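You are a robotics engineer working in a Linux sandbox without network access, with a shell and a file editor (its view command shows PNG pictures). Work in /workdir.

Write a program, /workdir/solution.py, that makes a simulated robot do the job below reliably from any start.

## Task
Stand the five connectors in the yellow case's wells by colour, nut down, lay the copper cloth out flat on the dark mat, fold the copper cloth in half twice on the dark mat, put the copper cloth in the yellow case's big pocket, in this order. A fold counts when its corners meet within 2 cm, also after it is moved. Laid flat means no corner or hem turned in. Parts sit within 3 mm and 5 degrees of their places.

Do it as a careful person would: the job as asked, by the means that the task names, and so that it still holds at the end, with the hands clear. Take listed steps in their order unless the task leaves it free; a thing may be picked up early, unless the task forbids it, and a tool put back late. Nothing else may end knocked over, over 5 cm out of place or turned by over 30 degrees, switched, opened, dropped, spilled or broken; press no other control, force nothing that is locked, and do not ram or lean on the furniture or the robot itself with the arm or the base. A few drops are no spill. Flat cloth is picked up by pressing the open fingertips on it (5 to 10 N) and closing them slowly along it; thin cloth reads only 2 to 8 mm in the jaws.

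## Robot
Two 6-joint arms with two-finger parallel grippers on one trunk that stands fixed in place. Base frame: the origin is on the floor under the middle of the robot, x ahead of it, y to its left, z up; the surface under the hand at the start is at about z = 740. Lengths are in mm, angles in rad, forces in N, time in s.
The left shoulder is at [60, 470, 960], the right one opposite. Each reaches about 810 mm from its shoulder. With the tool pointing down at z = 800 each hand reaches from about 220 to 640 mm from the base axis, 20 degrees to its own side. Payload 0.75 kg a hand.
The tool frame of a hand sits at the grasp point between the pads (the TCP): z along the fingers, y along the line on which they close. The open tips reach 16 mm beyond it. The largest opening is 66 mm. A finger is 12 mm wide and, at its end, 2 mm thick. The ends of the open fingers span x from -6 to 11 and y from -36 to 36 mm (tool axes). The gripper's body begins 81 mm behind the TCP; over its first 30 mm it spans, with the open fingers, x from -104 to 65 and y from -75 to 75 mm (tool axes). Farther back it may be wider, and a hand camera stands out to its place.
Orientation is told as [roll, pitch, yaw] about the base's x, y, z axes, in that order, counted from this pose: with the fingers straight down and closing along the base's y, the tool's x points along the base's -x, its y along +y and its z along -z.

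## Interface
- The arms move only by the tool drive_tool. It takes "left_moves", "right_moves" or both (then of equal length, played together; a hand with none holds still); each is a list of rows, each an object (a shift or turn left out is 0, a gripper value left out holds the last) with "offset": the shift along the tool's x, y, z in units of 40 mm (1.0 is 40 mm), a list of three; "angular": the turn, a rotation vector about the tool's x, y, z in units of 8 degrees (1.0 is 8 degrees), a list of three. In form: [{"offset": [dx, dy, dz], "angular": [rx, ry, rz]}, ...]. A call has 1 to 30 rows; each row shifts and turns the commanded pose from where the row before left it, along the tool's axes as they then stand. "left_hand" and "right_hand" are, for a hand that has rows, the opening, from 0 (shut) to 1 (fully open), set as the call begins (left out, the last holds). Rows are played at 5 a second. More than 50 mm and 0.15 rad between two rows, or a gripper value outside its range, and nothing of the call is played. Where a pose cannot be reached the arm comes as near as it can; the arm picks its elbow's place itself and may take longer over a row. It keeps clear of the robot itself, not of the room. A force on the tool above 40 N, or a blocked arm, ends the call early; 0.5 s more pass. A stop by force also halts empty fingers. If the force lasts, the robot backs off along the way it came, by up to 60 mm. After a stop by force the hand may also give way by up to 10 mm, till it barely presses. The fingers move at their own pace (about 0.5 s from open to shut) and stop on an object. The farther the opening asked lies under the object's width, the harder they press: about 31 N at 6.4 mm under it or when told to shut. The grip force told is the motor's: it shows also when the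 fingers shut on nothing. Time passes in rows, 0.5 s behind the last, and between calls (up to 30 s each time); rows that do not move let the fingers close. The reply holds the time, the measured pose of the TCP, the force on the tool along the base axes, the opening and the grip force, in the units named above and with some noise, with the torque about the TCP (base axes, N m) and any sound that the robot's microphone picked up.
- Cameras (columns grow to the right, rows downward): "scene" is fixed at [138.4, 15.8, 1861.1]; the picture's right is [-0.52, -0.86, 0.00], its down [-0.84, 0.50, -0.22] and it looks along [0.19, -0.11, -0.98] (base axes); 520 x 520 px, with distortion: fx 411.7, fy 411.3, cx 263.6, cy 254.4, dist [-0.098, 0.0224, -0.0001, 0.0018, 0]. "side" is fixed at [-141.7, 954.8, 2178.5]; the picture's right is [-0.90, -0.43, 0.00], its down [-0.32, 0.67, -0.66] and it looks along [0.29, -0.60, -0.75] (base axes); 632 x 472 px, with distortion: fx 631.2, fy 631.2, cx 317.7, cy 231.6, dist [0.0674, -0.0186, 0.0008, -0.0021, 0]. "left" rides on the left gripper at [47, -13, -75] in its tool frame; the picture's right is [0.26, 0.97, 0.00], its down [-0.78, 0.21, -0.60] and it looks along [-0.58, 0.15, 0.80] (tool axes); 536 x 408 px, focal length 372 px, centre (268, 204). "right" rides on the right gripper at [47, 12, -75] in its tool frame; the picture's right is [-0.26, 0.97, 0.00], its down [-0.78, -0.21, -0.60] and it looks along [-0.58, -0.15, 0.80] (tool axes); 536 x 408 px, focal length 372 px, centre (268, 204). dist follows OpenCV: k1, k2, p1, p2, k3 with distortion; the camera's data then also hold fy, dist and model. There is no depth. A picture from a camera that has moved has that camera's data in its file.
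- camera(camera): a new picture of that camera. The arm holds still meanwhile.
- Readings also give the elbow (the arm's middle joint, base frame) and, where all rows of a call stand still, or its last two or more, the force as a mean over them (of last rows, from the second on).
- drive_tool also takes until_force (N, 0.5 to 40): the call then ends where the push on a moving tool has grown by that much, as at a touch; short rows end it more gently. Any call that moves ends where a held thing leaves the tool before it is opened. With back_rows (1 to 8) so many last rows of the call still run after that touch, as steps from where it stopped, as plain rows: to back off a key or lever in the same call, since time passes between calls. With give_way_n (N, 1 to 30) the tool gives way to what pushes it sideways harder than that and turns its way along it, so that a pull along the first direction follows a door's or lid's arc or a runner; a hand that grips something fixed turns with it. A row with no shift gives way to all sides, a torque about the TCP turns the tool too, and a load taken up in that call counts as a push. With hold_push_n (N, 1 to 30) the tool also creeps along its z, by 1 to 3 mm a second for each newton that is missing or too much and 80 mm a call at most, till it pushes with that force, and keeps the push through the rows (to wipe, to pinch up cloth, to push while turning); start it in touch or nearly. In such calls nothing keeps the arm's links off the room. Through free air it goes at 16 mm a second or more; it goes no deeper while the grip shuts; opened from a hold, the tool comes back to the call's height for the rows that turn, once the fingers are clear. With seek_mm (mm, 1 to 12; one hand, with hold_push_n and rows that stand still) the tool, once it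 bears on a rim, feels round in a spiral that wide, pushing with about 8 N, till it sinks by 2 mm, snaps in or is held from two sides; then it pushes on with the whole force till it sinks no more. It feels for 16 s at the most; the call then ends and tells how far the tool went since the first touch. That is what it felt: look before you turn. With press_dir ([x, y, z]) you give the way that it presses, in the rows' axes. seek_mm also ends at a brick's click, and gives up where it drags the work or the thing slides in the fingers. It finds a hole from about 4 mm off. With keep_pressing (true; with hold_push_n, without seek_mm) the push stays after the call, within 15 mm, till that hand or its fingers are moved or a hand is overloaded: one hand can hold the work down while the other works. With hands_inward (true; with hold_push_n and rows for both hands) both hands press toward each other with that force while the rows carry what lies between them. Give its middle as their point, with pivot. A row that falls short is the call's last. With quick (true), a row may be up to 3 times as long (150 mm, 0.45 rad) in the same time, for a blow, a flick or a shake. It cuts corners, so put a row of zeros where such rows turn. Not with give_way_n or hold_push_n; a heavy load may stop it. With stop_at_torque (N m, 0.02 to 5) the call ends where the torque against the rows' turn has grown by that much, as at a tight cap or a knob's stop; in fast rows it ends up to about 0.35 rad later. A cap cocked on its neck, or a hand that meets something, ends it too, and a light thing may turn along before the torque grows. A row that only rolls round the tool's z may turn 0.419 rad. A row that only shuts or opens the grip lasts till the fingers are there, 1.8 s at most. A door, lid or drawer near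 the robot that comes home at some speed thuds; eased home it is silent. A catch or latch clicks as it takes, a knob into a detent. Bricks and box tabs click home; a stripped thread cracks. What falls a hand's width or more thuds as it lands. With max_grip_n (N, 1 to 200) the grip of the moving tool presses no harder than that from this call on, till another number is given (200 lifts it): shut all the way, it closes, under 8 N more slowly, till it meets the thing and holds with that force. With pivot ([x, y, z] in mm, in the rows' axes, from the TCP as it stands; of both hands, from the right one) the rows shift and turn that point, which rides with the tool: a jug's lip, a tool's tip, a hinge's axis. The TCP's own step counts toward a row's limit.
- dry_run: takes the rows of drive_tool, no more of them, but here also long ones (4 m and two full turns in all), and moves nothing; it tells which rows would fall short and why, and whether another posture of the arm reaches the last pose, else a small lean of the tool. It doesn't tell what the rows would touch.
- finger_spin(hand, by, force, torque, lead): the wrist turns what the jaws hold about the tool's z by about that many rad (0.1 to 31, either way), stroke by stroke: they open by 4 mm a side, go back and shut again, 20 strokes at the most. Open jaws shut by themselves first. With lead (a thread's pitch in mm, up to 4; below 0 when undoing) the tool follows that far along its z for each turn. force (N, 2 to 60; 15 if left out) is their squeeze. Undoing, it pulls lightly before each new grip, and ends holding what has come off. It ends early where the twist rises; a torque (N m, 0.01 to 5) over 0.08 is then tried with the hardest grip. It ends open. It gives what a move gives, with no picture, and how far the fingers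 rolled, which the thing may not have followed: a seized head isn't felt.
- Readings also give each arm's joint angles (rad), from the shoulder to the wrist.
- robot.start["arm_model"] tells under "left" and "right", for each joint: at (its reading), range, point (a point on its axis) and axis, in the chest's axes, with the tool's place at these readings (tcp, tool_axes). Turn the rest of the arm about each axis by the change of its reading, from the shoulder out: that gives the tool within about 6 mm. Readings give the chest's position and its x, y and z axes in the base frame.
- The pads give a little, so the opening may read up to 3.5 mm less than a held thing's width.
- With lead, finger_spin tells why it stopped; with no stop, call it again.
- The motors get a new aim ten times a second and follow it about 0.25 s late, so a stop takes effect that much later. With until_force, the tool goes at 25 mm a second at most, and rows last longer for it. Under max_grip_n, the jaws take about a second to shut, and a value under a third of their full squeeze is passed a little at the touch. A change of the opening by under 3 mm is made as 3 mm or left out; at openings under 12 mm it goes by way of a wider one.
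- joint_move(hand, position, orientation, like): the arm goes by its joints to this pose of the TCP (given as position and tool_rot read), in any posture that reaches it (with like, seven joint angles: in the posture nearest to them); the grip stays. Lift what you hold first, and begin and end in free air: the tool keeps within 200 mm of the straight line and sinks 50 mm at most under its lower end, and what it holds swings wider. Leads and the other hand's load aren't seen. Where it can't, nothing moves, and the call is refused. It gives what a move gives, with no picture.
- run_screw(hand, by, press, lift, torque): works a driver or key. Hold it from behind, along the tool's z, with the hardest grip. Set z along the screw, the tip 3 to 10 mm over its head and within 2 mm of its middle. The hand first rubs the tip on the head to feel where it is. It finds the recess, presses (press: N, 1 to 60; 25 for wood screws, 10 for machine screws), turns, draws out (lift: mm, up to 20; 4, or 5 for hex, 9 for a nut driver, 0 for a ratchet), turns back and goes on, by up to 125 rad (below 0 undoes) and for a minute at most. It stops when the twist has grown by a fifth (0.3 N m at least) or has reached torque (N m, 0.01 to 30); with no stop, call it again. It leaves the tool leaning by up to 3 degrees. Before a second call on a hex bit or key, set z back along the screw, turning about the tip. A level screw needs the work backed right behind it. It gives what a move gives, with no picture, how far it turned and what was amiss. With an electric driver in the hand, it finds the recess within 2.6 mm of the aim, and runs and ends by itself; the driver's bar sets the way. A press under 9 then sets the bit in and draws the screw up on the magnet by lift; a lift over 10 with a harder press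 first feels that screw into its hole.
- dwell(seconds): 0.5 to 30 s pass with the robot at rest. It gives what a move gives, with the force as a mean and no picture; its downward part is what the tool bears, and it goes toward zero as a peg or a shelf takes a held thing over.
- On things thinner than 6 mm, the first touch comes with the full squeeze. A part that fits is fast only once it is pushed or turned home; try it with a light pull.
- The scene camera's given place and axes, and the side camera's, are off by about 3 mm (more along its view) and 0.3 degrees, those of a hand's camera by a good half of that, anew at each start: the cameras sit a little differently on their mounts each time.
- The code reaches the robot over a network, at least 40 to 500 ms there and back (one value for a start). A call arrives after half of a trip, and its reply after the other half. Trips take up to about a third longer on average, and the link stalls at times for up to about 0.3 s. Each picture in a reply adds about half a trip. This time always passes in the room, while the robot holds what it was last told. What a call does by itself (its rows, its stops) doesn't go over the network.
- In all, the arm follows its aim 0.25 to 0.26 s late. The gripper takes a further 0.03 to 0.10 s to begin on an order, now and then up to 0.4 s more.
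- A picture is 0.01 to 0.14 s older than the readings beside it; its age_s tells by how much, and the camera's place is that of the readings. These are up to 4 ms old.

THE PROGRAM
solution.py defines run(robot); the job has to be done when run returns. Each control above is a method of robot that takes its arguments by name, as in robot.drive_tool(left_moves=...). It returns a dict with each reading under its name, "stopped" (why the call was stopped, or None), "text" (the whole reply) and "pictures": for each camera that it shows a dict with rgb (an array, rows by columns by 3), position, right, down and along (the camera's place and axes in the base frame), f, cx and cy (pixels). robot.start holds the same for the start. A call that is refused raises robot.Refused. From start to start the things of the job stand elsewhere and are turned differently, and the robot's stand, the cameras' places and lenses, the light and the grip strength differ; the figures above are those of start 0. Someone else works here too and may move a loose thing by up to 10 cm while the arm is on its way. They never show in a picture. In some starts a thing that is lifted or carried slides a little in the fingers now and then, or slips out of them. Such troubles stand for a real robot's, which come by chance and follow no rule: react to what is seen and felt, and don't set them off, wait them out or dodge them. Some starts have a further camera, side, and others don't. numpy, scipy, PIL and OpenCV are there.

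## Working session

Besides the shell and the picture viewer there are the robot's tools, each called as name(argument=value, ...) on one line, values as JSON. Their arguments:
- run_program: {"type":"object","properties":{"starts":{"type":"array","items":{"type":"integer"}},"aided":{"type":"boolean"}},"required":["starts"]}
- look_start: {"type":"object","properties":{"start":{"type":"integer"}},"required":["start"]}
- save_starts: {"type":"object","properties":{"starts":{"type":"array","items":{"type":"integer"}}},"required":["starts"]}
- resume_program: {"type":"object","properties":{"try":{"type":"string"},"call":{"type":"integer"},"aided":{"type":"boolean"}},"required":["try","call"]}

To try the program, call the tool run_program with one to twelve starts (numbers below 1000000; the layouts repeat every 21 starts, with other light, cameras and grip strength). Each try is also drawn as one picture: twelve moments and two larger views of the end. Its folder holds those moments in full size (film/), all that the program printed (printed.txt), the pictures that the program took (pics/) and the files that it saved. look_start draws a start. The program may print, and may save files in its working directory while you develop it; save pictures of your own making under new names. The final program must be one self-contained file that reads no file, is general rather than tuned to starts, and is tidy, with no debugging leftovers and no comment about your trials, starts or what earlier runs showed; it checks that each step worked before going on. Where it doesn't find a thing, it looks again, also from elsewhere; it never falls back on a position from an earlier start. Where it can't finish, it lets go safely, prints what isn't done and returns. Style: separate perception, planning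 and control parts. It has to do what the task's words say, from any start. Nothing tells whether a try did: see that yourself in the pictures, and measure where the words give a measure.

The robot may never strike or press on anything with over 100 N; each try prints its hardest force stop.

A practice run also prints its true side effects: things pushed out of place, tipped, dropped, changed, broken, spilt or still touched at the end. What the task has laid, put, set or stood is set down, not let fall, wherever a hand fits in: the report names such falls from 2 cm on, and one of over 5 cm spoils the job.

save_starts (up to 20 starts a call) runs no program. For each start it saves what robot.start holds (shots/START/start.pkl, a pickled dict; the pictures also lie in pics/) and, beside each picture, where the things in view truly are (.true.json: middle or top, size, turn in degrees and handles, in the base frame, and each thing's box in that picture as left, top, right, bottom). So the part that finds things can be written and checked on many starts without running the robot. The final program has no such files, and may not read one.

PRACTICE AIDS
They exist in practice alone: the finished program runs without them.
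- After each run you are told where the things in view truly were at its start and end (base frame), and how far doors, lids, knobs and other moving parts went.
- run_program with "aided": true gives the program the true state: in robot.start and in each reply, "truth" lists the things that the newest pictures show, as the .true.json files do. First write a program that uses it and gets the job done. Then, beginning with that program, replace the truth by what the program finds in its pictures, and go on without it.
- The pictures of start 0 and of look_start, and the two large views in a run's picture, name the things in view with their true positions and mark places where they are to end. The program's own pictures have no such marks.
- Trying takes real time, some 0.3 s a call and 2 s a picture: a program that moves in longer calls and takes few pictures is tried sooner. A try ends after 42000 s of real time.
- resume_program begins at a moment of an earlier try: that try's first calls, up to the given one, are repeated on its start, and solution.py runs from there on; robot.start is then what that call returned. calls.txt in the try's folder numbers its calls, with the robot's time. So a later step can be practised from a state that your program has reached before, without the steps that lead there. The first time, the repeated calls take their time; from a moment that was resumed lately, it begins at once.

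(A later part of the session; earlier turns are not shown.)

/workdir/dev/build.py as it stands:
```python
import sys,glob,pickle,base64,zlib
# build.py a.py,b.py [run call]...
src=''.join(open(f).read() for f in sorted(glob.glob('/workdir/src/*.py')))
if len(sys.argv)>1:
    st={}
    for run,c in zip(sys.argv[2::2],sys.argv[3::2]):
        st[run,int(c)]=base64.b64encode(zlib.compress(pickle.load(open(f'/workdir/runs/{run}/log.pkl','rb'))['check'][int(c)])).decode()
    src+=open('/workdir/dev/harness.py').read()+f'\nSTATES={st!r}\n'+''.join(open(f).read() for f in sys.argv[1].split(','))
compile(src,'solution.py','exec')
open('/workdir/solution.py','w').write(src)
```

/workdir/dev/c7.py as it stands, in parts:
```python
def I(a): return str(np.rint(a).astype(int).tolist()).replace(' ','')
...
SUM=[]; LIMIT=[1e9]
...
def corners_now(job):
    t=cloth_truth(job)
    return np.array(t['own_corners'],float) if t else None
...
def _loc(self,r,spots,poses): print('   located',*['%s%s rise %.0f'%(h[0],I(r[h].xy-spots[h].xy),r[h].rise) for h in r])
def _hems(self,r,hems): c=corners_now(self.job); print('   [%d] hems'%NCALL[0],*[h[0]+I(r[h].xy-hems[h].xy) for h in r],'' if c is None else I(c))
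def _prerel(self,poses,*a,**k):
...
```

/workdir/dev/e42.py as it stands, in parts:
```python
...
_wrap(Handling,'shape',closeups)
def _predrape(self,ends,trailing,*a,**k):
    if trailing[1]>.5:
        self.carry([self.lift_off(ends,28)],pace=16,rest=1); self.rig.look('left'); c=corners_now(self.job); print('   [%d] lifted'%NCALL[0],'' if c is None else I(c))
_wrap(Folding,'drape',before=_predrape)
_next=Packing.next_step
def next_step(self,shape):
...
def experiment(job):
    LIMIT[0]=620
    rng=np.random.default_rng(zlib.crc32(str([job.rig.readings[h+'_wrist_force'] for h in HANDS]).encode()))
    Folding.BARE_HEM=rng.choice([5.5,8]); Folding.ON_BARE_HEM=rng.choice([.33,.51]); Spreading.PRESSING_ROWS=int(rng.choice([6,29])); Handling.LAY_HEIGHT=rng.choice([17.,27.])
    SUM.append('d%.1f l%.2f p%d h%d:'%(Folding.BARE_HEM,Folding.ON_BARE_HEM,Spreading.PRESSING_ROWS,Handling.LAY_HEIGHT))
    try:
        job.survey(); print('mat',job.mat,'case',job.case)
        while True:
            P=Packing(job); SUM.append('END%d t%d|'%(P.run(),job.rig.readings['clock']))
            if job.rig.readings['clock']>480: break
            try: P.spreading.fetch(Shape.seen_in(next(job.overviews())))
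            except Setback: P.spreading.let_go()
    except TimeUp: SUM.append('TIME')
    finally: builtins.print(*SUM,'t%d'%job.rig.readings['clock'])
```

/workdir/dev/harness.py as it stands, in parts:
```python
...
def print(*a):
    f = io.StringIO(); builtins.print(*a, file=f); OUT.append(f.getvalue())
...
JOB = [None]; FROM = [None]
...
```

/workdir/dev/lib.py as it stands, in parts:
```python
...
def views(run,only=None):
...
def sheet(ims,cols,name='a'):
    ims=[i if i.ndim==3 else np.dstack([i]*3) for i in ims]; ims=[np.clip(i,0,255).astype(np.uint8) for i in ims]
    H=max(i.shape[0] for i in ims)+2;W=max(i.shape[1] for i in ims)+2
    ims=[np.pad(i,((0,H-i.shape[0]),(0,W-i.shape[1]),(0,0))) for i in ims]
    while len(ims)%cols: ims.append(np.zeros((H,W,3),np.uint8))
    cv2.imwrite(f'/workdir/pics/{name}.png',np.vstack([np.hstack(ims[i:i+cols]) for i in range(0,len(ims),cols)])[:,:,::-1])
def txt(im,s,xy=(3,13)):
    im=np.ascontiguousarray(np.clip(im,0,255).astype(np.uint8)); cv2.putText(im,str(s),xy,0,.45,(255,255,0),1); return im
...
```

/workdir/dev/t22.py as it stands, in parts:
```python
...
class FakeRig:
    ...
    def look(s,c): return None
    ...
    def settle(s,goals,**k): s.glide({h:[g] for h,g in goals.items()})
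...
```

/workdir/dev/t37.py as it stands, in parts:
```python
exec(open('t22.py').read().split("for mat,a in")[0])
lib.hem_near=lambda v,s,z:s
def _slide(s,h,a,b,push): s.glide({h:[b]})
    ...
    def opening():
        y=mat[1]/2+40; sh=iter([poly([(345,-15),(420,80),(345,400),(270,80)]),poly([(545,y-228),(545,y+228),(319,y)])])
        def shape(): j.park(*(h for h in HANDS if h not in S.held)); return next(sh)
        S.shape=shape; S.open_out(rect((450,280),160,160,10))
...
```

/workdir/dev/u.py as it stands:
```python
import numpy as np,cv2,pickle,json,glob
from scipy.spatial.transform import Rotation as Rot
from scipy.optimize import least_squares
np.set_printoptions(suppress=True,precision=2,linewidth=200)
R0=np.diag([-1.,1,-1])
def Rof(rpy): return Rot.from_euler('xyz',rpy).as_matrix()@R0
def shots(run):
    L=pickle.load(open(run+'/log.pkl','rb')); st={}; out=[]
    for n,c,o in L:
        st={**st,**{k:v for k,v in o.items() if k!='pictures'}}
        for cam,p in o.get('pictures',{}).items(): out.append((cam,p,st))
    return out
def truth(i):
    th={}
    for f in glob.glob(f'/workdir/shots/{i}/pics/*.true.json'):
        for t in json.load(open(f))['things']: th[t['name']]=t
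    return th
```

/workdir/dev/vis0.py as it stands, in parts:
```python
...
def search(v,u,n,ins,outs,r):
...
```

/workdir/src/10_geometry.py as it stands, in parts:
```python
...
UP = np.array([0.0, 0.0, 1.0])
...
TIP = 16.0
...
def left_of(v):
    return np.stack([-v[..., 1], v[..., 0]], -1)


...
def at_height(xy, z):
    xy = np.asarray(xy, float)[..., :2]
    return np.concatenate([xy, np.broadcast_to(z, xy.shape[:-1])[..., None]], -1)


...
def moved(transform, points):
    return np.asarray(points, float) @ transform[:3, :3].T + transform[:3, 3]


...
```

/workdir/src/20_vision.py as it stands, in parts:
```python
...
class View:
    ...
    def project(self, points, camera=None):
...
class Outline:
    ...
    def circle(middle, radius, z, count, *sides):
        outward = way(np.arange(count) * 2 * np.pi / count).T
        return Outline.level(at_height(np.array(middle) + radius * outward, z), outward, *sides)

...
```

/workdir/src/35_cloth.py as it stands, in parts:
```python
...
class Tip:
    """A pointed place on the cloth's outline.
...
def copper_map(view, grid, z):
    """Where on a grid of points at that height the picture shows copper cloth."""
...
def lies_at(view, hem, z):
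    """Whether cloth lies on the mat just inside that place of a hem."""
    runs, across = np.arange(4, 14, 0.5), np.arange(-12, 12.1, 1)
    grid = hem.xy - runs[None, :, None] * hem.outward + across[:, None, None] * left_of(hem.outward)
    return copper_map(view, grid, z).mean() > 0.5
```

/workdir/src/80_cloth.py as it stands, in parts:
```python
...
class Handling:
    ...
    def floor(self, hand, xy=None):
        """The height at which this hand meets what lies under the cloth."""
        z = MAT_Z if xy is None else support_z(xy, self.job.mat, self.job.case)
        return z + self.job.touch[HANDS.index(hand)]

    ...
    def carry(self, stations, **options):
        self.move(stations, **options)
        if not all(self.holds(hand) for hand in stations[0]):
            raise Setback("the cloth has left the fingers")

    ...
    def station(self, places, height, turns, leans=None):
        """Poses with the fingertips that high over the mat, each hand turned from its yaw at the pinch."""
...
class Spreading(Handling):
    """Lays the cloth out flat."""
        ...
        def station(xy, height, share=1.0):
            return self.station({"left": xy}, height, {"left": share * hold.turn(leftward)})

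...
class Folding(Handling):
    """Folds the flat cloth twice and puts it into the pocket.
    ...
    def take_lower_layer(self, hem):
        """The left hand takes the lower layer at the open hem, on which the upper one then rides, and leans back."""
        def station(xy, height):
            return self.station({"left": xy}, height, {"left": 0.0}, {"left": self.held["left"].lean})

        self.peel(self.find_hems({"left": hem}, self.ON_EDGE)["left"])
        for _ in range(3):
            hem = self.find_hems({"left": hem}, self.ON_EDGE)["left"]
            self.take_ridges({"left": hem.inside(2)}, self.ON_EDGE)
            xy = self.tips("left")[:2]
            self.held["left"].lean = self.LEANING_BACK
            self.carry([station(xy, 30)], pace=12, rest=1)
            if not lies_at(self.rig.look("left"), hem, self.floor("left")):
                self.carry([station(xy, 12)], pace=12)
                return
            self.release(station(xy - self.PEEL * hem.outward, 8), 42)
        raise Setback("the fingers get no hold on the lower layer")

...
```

```bash
cd /workdir/dev; sed -i 's#y=mat\[1\]/2+40#y=mat[1]/2+50#; s#^lib.hem_near=lambda v,s,z:s#lib.hem_near=lambda v,s,z:s; lib.lies_at=lambda *a:False#' t37.py; python3 t37.py | cut -c1-120
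cat > t50.py <<'E'
from lib import *
import re
ims=[]
for r in sorted(glob.glob('/workdir/runs/057_start*')):
    L=open(r+'/log.txt').read(); m=re.search(r'\[(\d+)\] lifted',L)
    if not m: continue
    c=int(m.group(1)); v=views(r.split('/')[-1],lambda d:d['call']==c)[0]
    tip=moved(v.tool,TIP*UP); hem=Tip(tip[:2]-(7,0),(-1,0))
    runs, across = np.arange(4, 14, 0.5), np.arange(-12, 12.1, 1)
    grid = hem.xy - runs[None, :, None] * hem.outward + across[:, None, None] * left_of(hem.outward)
    s=copper_map(v,grid,744).mean(); im=np.clip(v.rgb*1.4,0,255).astype(np.uint8).copy()
    for p in v.project(at_height(grid[[0,0,-1,-1],[0,-1,0,-1]],744)): cv2.circle(im,tuple(int(a) for a in p),3,(0,255,255),-1)
    ims.append(txt(cv2.resize(im,None,fx=.7,fy=.7,interpolation=cv2.INTER_AREA),'%s %.2f z%.0f'%(r[-2:],s,tip[2]-744)))
sheet(ims,4)
E
python3 t50.py
```

```text
(430, -30) 0 B room (37, (5, 2)) bad 0 jump 28 posts 79
(430, -30) 0 F1 room (52, (5, 5)) bad 0 jump 21 posts 74
(430, -30) 0 F2 room (22, (5, 7)) bad 0 jump 41 posts 44
(430, -30) 0 W room (721, (3, 2)) bad 0 jump 21 posts 62
(430, -30) 0 G room (521, (3, 2)) bad 0 jump 14 posts 73
(430, -30) 0 H room (524, (3, 2)) bad 0 jump 35 posts 76
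(430, -30) 0 L room (61, (5, 5)) bad 0 jump 26 posts 66
(430, -30) 0 O room (133, (5, 7)) bad 0 jump 40 posts 47
(480, -80) 3 B room (33, (5, 2)) bad 0 jump 23 posts 79
(480, -80) 3 F1 room (52, (5, 5)) bad 0 jump 23 posts 74
(480, -80) 3 F2 room (40, (5, 8)) bad 0 jump 41 posts 44
(480, -80) 3 W room (732, (3, 2)) bad 0 jump 21 posts 62
(480, -80) 3 G room (523, (3, 2)) bad 0 jump 14 posts 72
(480, -80) 3 H room (524, (3, 2)) bad 0 jump 35 posts 76
(480, -80) 3 L room (66, (5, 5)) bad 0 jump 26 posts 61
(480, -80) 3 O room (133, (5, 7)) bad 0 jump 40 posts 47
(480, 20) -3 B room (41, (5, 2)) bad 0 jump 38 posts 60
(480, 20) -3 F1 room (52, (5, 5)) bad 0 jump 22 posts 65
(480, 20) -3 F2 room (9, (5, 9)) bad 0 jump 39 posts 44
(480, 20) -3 W room (739, (3, 2)) bad 0 jump 21 posts 62
(480, 20) -3 G room (521, (3, 2)) bad 0 jump 16 posts 73
(480, 20) -3 H room (524, (3, 2)) bad 0 jump 35 posts 76
(480, 20) -3 L room (64, (5, 5)) bad 0 jump 26 posts 62
(480, 20) -3 O room (133, (5, 7)) bad 0 jump 40 posts 47
(430, 20) 0 B room (38, (5, 2)) bad 0 jump 37 posts 76
(430, 20) 0 F1 room (52, (5, 5)) bad 0 jump 22 posts 74
(430, 20) 0 F2 room (17, (5, 9)) bad 0 jump 39 posts 44
(430, 20) 0 W room (725, (3, 2)) bad 0 jump 20 posts 62
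(430, 20) 0 G room (521, (3, 2)) bad 0 jump 15 posts 73
(430, 20) 0 H room (524, (3, 2)) bad 0 jump 35 posts 76
(430, 20) 0 L room (64, (5, 5)) bad 0 jump 27 posts 58
(430, 20) 0 O room (133, (5, 7)) bad 0 jump 40 posts 47
(480, -30) 0 B room (37, (5, 2)) bad 0 jump 28 posts 71
(480, -30) 0 F1 room (52, (5, 5)) bad 0 jump 21 posts 74
(480, -30) 0 F2 room (18, (5, 9)) bad 0 jump 40 posts 44
(480, -30) 0 W room (736, (3, 2)) bad 0 jump 21 posts 62
(480, -30) 0 G room (522, (3, 2)) bad 0 jump 14 posts 73
(480, -30) 0 H room (524, (3, 2)) bad 0 jump 35 posts 76
(480, -30) 0 L room (64, (5, 5)) bad 0 jump 25 posts 64
(480, -30) 0 O room (133, (5, 7)) bad 0 jump 40 posts 47
(430, -80) 0 B room (36, (5, 2)) bad 0 jump 23 posts 78
(430, -80) 0 F1 room (52, (5, 5)) bad 0 jump 23 posts 74
(430, -80) 0 F2 room (41, (5, 7)) bad 0 jump 41 posts 44
(430, -80) 0 W room (717, (3, 2)) bad 0 jump 21 posts 62
(430, -80) 0 G room (523, (3, 2)) bad 0 jump 15 posts 72
(430, -80) 0 H room (524, (3, 2)) bad 0 jump 35 posts 76
(430, -80) 0 L room (67, (5, 5)) bad 0 jump 27 posts 56
(430, -80) 0 O room (133, (5, 7)) bad 0 jump 40 posts 47
```

View /workdir/pics/a.png

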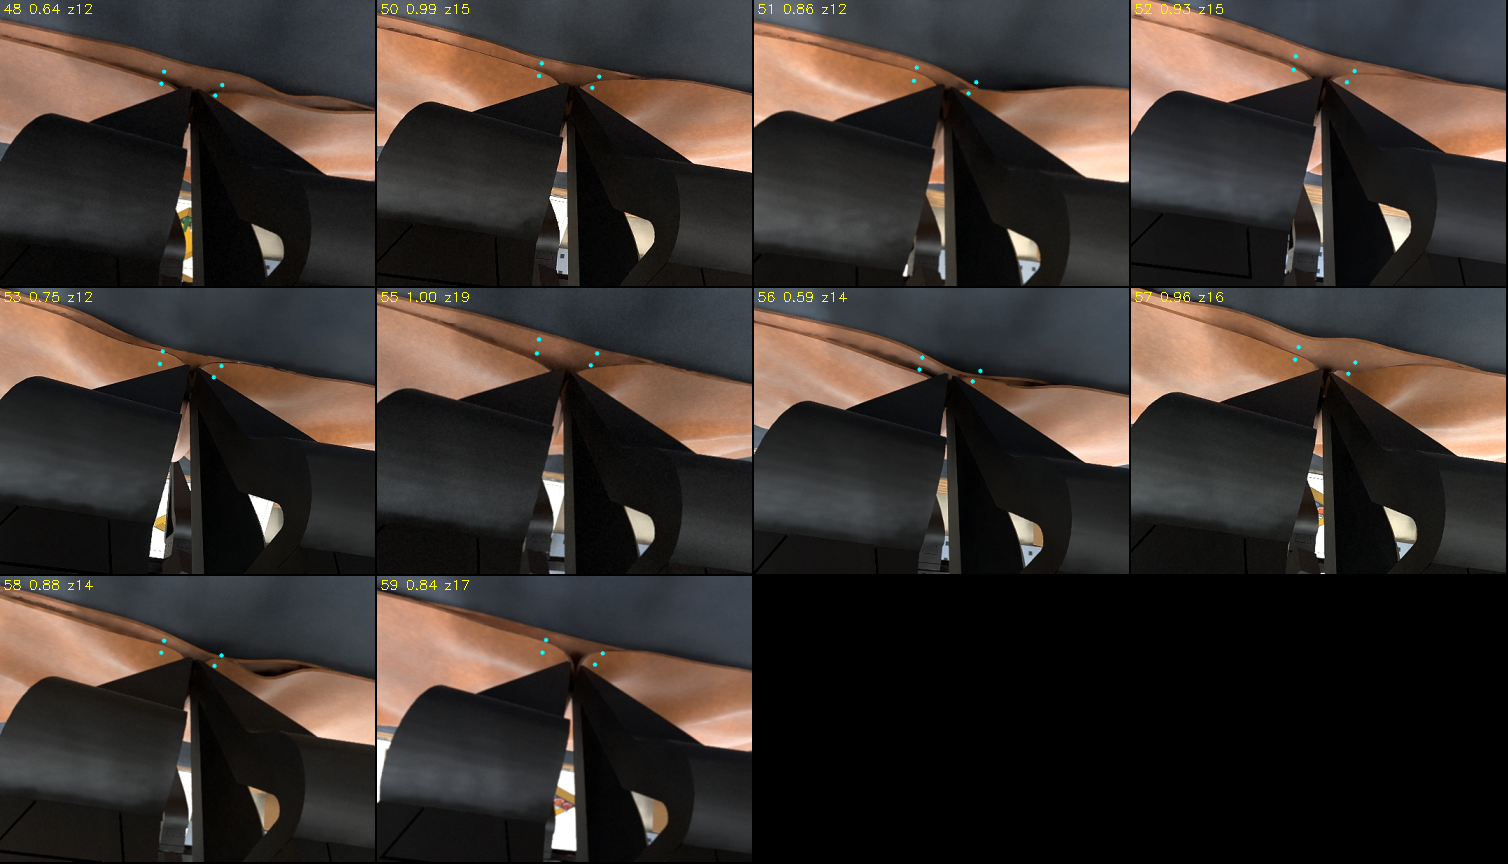

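```bash
cd /workdir/dev; python3 - <<'E'
p='/workdir/src/80_cloth.py'; s=open(p).read()
def rep(a,b):
    global s
    assert s.count(a)==1,(s.count(a),a); s=s.replace(a,b)
rep('''            self.carry([station(xy, 30)], pace=12, rest=1)
            if not lies_at(self.rig.look("left"), hem, self.floor("left")):
                self.carry([station(xy, 12)], pace=12)
                return
''','''            self.carry([station(xy, 24)], pace=12)
            self.rig.settle(station(xy, 27))
            if not lies_at(self.rig.look("left"), hem, self.floor("left")):
                return
''')
open(p,'w').write(s)
E
sed -n 1,200p t22.py | head -70; python3 t37.py F248020 | sed -n '/(480, 20) -3 F2/,/(480, 20) -3 W/p' | cut -c1-170
```

```text
from lib import *
# dry plan of the cloth steps with a fake rig; hand to hand room, room over the connectors
st=state('046_start5',60)
rd=st['rig']['readings']
SPH=np.array([(0,0,-5,10),(0,0,-50,26),(-3,55,-98,32),(-3,-55,-98,32),(-3,0,-98,36),(-92,0,-112,33),(-55,0,-135,18),(52,0,-85,20),(0,0,-150,35),(0,0,-200,38)],float)
def room(a,b):
    A,B=moved(frame_of(a),SPH[:,:3]),moved(frame_of(b),SPH[:,:3]); D=norm(A[:,None]-B[None])-SPH[:,3][:,None]-SPH[:,3][None]
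    return D.min(),np.unravel_index(D.argmin(),D.shape)
def posts_room(p,case):
    A=moved(frame_of(p),SPH[:,:3]); best=999
    for n,c in CONNECTORS.items():
        w=placed(case,WELLS[n]); best=min(best,(np.hypot(np.maximum(norm(A[:,:2]-w)-c.radius,0),np.maximum(A[:,2]-750-c.length,0))-SPH[:,3]).min())
    return min(best,(A[2:,2]-SPH[2:,3]-742).min())
class FakeRig:
    def __init__(s):
        s.arms={h:Arm(rd['arm_model'][h],np.array(rd['chest position'])) for h in HANDS}; s.P=dict(PARK); s.log=[]; s.q={}
    def pose(s,h): return s.P[h]
    def tool(s,h): return frame_of(s.P[h])
    def gap(s,h): return 2.
    def look(s,c): return None
    def glide(s,paths,**k):
        n=len(next(iter(paths.values())))
        for i in range(n):
            a=dict(s.P); worst=(999,); bad=0; jump=0; pr=999
            for t in np.linspace(0,1,9)[1:]:
                for h in paths:
                    s.P[h]=a[h]+t*(paths[h][i]-a[h]); q=s.arms[h].joints_for(s.P[h],0.0); bad+=q is None; pr=min(pr,posts_room(s.P[h],s.case))
                    if q is not None:
                        if h in s.q: jump=max(jump,np.abs(q-s.q[h]).max())
                        s.q[h]=q
                r=room(s.P['left'],s.P['right']); worst=min(worst,(round(r[0]),tuple(map(int,r[1]))))
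            s.log.append((worst,bad,round(jump/DEG),round(pr),{h[0]:((moved(frame_of(s.P[h]),TIP*UP)-(0,0,744)).round().astype(int).tolist(),(s.P[h][3:]/DEG).round().astype(int).tolist()) for h in paths}))
    def descend(s,goals,heights,offset=raised,**k): s.glide({h:[offset(g,z) for z in heights] for h,g in goals.items()})
    def settle(s,goals,**k): s.glide({h:[g] for h,g in goals.items()})
    def still(s,*a,**k): pass
    def drive(s,rows,**k):
        for h in rows: s.P[h]=s.P[h]+np.r_[frame_of(s.P[h])[:3,1]*np.sign(rows[h][0][4])*17,0,0,0]
import lib; lib.tip_near=lambda v,tip,z,s:tip; lib.tip_in_space=lambda a,b,tip,z,s:tip
def poly(P): P=np.array(P,float); return Shape(np.vstack([np.linspace(a,b,200,endpoint=False) for a,b in zip(P,np.roll(P,-1,0))]))
def rect(c,w,h,a): return poly(placed(np.r_[c,a*DEG],SQUARE*(w/2,h/2)))
for mat,a in (((430,-30),0),((480,-80),3),((480,20),-3)):
    j=Job.__new__(Job); j.rig=FakeRig(); j.mat=np.r_[mat,0.]; j.case=j.rig.case=j.mat+(5,-345,0); j.touch=np.array([2.,2.]); c=cloth_place(j.mat)
    F=Folding(j); S=Spreading(j); sq=rect(c,322,322,a); cs=sq.corners()
    def opening():
        y=mat[1]/2+50; sh=iter([poly([(345,-15),(420,80),(345,400),(270,80)]),poly([(545,y-228),(545,y+228),(319,y)])])
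        def shape(): j.park(*(h for h in HANDS if h not in S.held)); return next(sh)
        S.shape=shape; S.open_out(rect((450,280),160,160,10))
    for name,f in (('F1',lambda:F.fold_once(sq)),('F2',lambda:F.fold_again(rect((c[0]-80,max(c[1],10)),163,324,a))),('W',lambda:F.stow(rect((c[0]-80,max(35,mat[1]+40)-80),163,163,a))),
                   ('T',lambda:F.tow(rect(c-(80,0),163,324,a),60)),('L',lambda:S.lay_again(sq)),('O',opening)):
        j.rig.P=dict(PARK); j.rig.log=[]; j.rig.q={}; F.held={}; S.held={}
        try: f()
        except Setback as e: print('SETBACK',e)
        L=j.rig.log
        if L: print(mat,a,name,'room',min(l[0] for l in L),'bad',sum(l[1] for l in L),'jump',max(l[2] for l in L),'posts',min(l[3] for l in L))
        if name+str(mat[1]) in sys.argv[1:]:
            for l in L: print('    ',str(l).replace(' ',''))
(480, 20) -3 F2 room (10, (5, 9)) bad 0 jump 39 posts 48
     ((533,(3,2)),0,39,179,{'l':([302,-14,126],[0,24,0])})
     ((536,(3,2)),0,1,93,{'l':([308,-14,40],[0,24,0])})
     ((561,(3,2)),0,0,82,{'l':([322,-14,29],[0,24,0])})
     ((566,(3,2)),0,0,73,{'l':([326,-14,20],[0,24,0])})
     ((570,(3,2)),0,0,67,{'l':([334,-12,14],[0,24,0])})
     ((575,(3,2)),0,0,58,{'l':([334,-12,5],[0,24,0])})
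     ((578,(3,2)),0,0,53,{'l':([334,-12,0],[0,24,0])})
     ((580,(3,2)),0,0,53,{'l':([348,-14,2],[0,24,0])})
     ((568,(3,2)),0,0,59,{'l':([348,-14,32],[0,24,0])})
     ((560,(3,2)),0,1,86,{'l':([308,-14,40],[0,24,0])})
     ((561,(3,2)),0,0,82,{'l':([315,-14,29],[0,24,0])})
     ((565,(3,2)),0,0,73,{'l':([319,-14,20],[0,24,0])})
     ((570,(3,2)),0,0,66,{'l':([327,-12,13],[0,24,0])})
     ((574,(3,2)),0,0,57,{'l':([327,-12,4],[0,24,0])})
     ((578,(3,2)),0,0,52,{'l':([327,-12,-1],[0,24,0])})
     ((580,(3,2)),0,0,52,{'l':([327,-12,-1],[0,24,0])})
     ((572,(3,2)),0,2,53,{'l':([327,-12,22],[0,36,0])})
     ((571,(3,2)),0,0,57,{'l':([327,-12,25],[0,36,0])})
     ((21,(5,7)),0,39,118,{'r':([473,-14,126],[0,15,0])})
     ((17,(5,7)),0,2,107,{'r':([477,-14,41],[0,15,0])})
     ((40,(5,8)),0,0,100,{'r':([469,-14,30],[0,12,0])})
     ((40,(5,8)),0,0,90,{'r':([471,-14,20],[0,12,0])})
     ((39,(5,9)),0,0,83,{'r':([474,-15,13],[0,12,0])})
     ((36,(5,9)),0,0,74,{'r':([474,-15,4],[0,12,0])})
     ((35,(5,9)),0,0,69,{'r':([474,-15,-1],[0,12,0])})
     ((35,(5,9)),0,0,69,{'r':([474,-15,-1],[0,12,0])})
     ((35,(5,9)),0,0,62,{'l':([327,-12,50],[0,36,0]),'r':([474,-15,24],[0,12,0])})
     ((33,(5,9)),0,2,100,{'l':([327,-12,176],[0,36,0]),'r':([474,-15,177],[0,16,4])})
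     ((21,(5,9)),0,4,196,{'l':([320,87,162],[0,36,0]),'r':([471,87,163],[0,27,21])})
     ((18,(5,9)),0,1,172,{'l':([341,67,138],[0,36,0]),'r':([492,67,139],[0,27,19])})
     ((10,(5,9)),0,3,144,{'l':([400,15,110],[0,36,0]),'r':([551,15,111],[0,27,14])})
     ((12,(5,9)),0,4,108,{'l':([400,-50,68],[0,32,0]),'r':([551,-50,69],[0,15,9])})
     ((37,(5,8)),0,4,70,{'l':([400,-100,28],[0,31,-7]),'r':([551,-100,29],[0,12,18])})
     ((55,(5,2)),0,1,60,{'l':([400,-115,22],[0,32,-13]),'r':([551,-115,23],[0,12,23])})
     ((59,(5,2)),0,0,53,{'l':([400,-115,15],[0,32,-13]),'r':([551,-115,16],[0,12,23])})
     ((59,(5,2)),0,0,48,{'l':([400,-115,10],[0,32,-13]),'r':([551,-115,11],[0,12,23])})
     ((59,(5,2)),0,1,53,{'l':([401,-106,49],[0,32,-13]),'r':([552,-130,48],[0,12,23])})
     ((67,(5,2)),0,0,91,{'l':([401,-106,79],[0,32,-13]),'r':([552,-130,78],[0,12,23])})
     ((68,(5,2)),0,1,126,{'l':([392,-103,146],[0,32,-13]),'r':([548,-137,146],[0,12,23])})
     ((170,(3,2)),0,36,127,{'l':([170,690,260],[34,0,0]),'r':([170,-690,260],[-34,0,0])})
(480, 20) -3 W room (739, (3, 2)) bad 0 jump 21 posts 62
```

```bash
cd /workdir/dev; python3 - <<'E'
p='c7.py'; s=open(p).read()
a=s.index('def _predrape'); s=s[:a]
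s=s.replace("def _hems(self,r,hems):","def _hems(self,r,hems,*a):")
s+='''_lies=lies_at
def lies_at(view,hem,z):
    r=_lies(view,hem,z); c=corners_now(JOB[0]); print('   [%d] lifted'%NCALL[0],I(moved(view.tool,TIP*UP)-(0,0,744)),'TOP ONLY' if r else 'lower held','' if c is None else I(c)); SUM.extend(['t']*int(r)); return r
'''
open(p,'w').write(s)
p='e42.py'; s=open(p).read()
a=s.index('    Folding.BARE_HEM'); b=s.index('    try:')
s=s[:a]+'''    Folding.PEEL=rng.choice([10.,14.]); Spreading.EDGE_HEIGHT=rng.choice([36.,56.])
    SUM.append('p%d h%d:'%(Folding.PEEL,Spreading.EDGE_HEIGHT))
'''+s[b:]
open(p,'w').write(s)
E
python3 build.py c7.py,e42.py; python3 lint.py
```

```text
unused local a set_tone
unused local b set_tone
unused local along box
unused local pixels best_camera_turn
unused local normals best_camera_turn
unused local ring silhouette
unused local well find
unused local stations __init__
unused local box corners
unused local middles side_middles
unused local pivot holding_poses
unused local chest __init__
unused local height descend
unused local bearing put_in
unused local inward locate
unused local shift let_go
unused local turns let_go
unused local height let_go
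unused local corner open_out
unused local half lay_triangle
unused local middle lay_triangle
unused local middle lay_by_edge
unused local shift over
unused local half halve
unused local middle halve
attrs? set()
long lines 16 of 2287
Traceback (most recent call last):
  File "<stdin>", line 2, in <module>
ValueError: substring not found
```

```bash
cd /workdir/dev; grep -n '_predrape' *.py; wc -l c7.py e42.py; tail -5 c7.py; head -8 e42.py
```

```text
e42.py:13:def _predrape(self,ends,trailing,*a,**k):
e42.py:16:_wrap(Folding,'drape',before=_predrape)
  75 c7.py
  35 e42.py
 110 total
def _press(self,r): print('   [%d] pressed depth %.1f'%(NCALL[0],self.depth())); SUM.extend(['p']*(not r))
def _carried(self,r,c,goal): print('   [%d] carried, low %.0f'%(NCALL[0],self.lowest(c,self.rig.pose('right'))))
def _seat(self,r,c): t=true_conn(self.job,c); print('   truth',t and (t['centre'],t.get('foot_top_z')),'well',I(self.well(c)))
_wrap(Seating,'look_round',_round); _wrap(Seating,'pick_up',_picked); _wrap(Seating,'aim',_aim); _wrap(Seating,'line_up',_line); _wrap(Seating,'press_home',_press); _wrap(Seating,'carry',_carried)
_wrap(Seating,'seat',_seat,short='s'); _wrap(Seating,'stand_up',short='u'); _wrap(Seating,'set_down',short='d')
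def closeups(self,shape):
    last=[s for s in ['x']+SUM if s[0] in 'DSLBFWGx'][-1]
    if last[0] not in 'FW' or SUM[-3]=='!' or not .2<shape.share<.6: return
    F=shape.frame()
    spots={'left':F[3],'right':F[0]} if last=='F1' else {'left':F[3]} if last=='F2' else {'right':F[3]}
    try:
        self.move([{h:self.arms[h].reaching(xy+(8,0),815,self.arms[h].bearing(xy)) for h,xy in spots.items()}],pace=45,rest=1,gaps=dict.fromkeys(spots,FULL_GAP))
        for h in spots: self.rig.look(h)
```

```bash
cd /workdir/dev; python3 - <<'E'
p='c7.py'; s=open(p).read()
s=s.replace("def _hems(self,r,hems):","def _hems(self,r,hems,*a):")
s+='''_lies=lies_at
def lies_at(view,hem,z):
    r=_lies(view,hem,z); c=corners_now(JOB[0]); print('   [%d] lifted'%NCALL[0],I(moved(view.tool,TIP*UP)-(0,0,744)),'TOP ONLY' if r else 'lower held','' if c is None else I(c)); SUM.extend(['t']*int(r)); return r
'''
open(p,'w').write(s)
p='e42.py'; s=open(p).read()
a=s.index('def _predrape'); b=s.index('_next=Packing'); s=s[:a]+s[b:]
a=s.index('    Folding.BARE_HEM'); b=s.index('    try:\n        job.survey')
s=s[:a]+'''    Folding.PEEL=rng.choice([10.,14.]); Spreading.EDGE_HEIGHT=rng.choice([36.,56.])
    SUM.append('p%d h%d:'%(Folding.PEEL,Spreading.EDGE_HEIGHT))
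'''+s[b:]
open(p,'w').write(s)
E
python3 build.py c7.py,e42.py; tail -22 ../solution.py
```

```text
    except Setback as e: print('closeup',e)
    self.job.park(*spots)
_wrap(Handling,'shape',closeups)
_next=Packing.next_step
def next_step(self,shape):
    if self.last(self.spreading.iron) and is_square(shape): return self.folding.halve
    return _next(self,shape)
Packing.next_step=next_step
def experiment(job):
    LIMIT[0]=620
    rng=np.random.default_rng(zlib.crc32(str([job.rig.readings[h+'_wrist_force'] for h in HANDS]).encode()))
    Folding.PEEL=rng.choice([10.,14.]); Spreading.EDGE_HEIGHT=rng.choice([36.,56.])
    SUM.append('p%d h%d:'%(Folding.PEEL,Spreading.EDGE_HEIGHT))
    try:
        job.survey(); print('mat',job.mat,'case',job.case)
        while True:
            P=Packing(job); SUM.append('END%d t%d|'%(P.run(),job.rig.readings['clock']))
            if job.rig.readings['clock']>480: break
            try: P.spreading.fetch(Shape.seen_in(next(job.overviews())))
            except Setback: P.spreading.let_go()
    except TimeUp: SUM.append('TIME')
    finally: builtins.print(*SUM,'t%d'%job.rig.readings['clock'])
```

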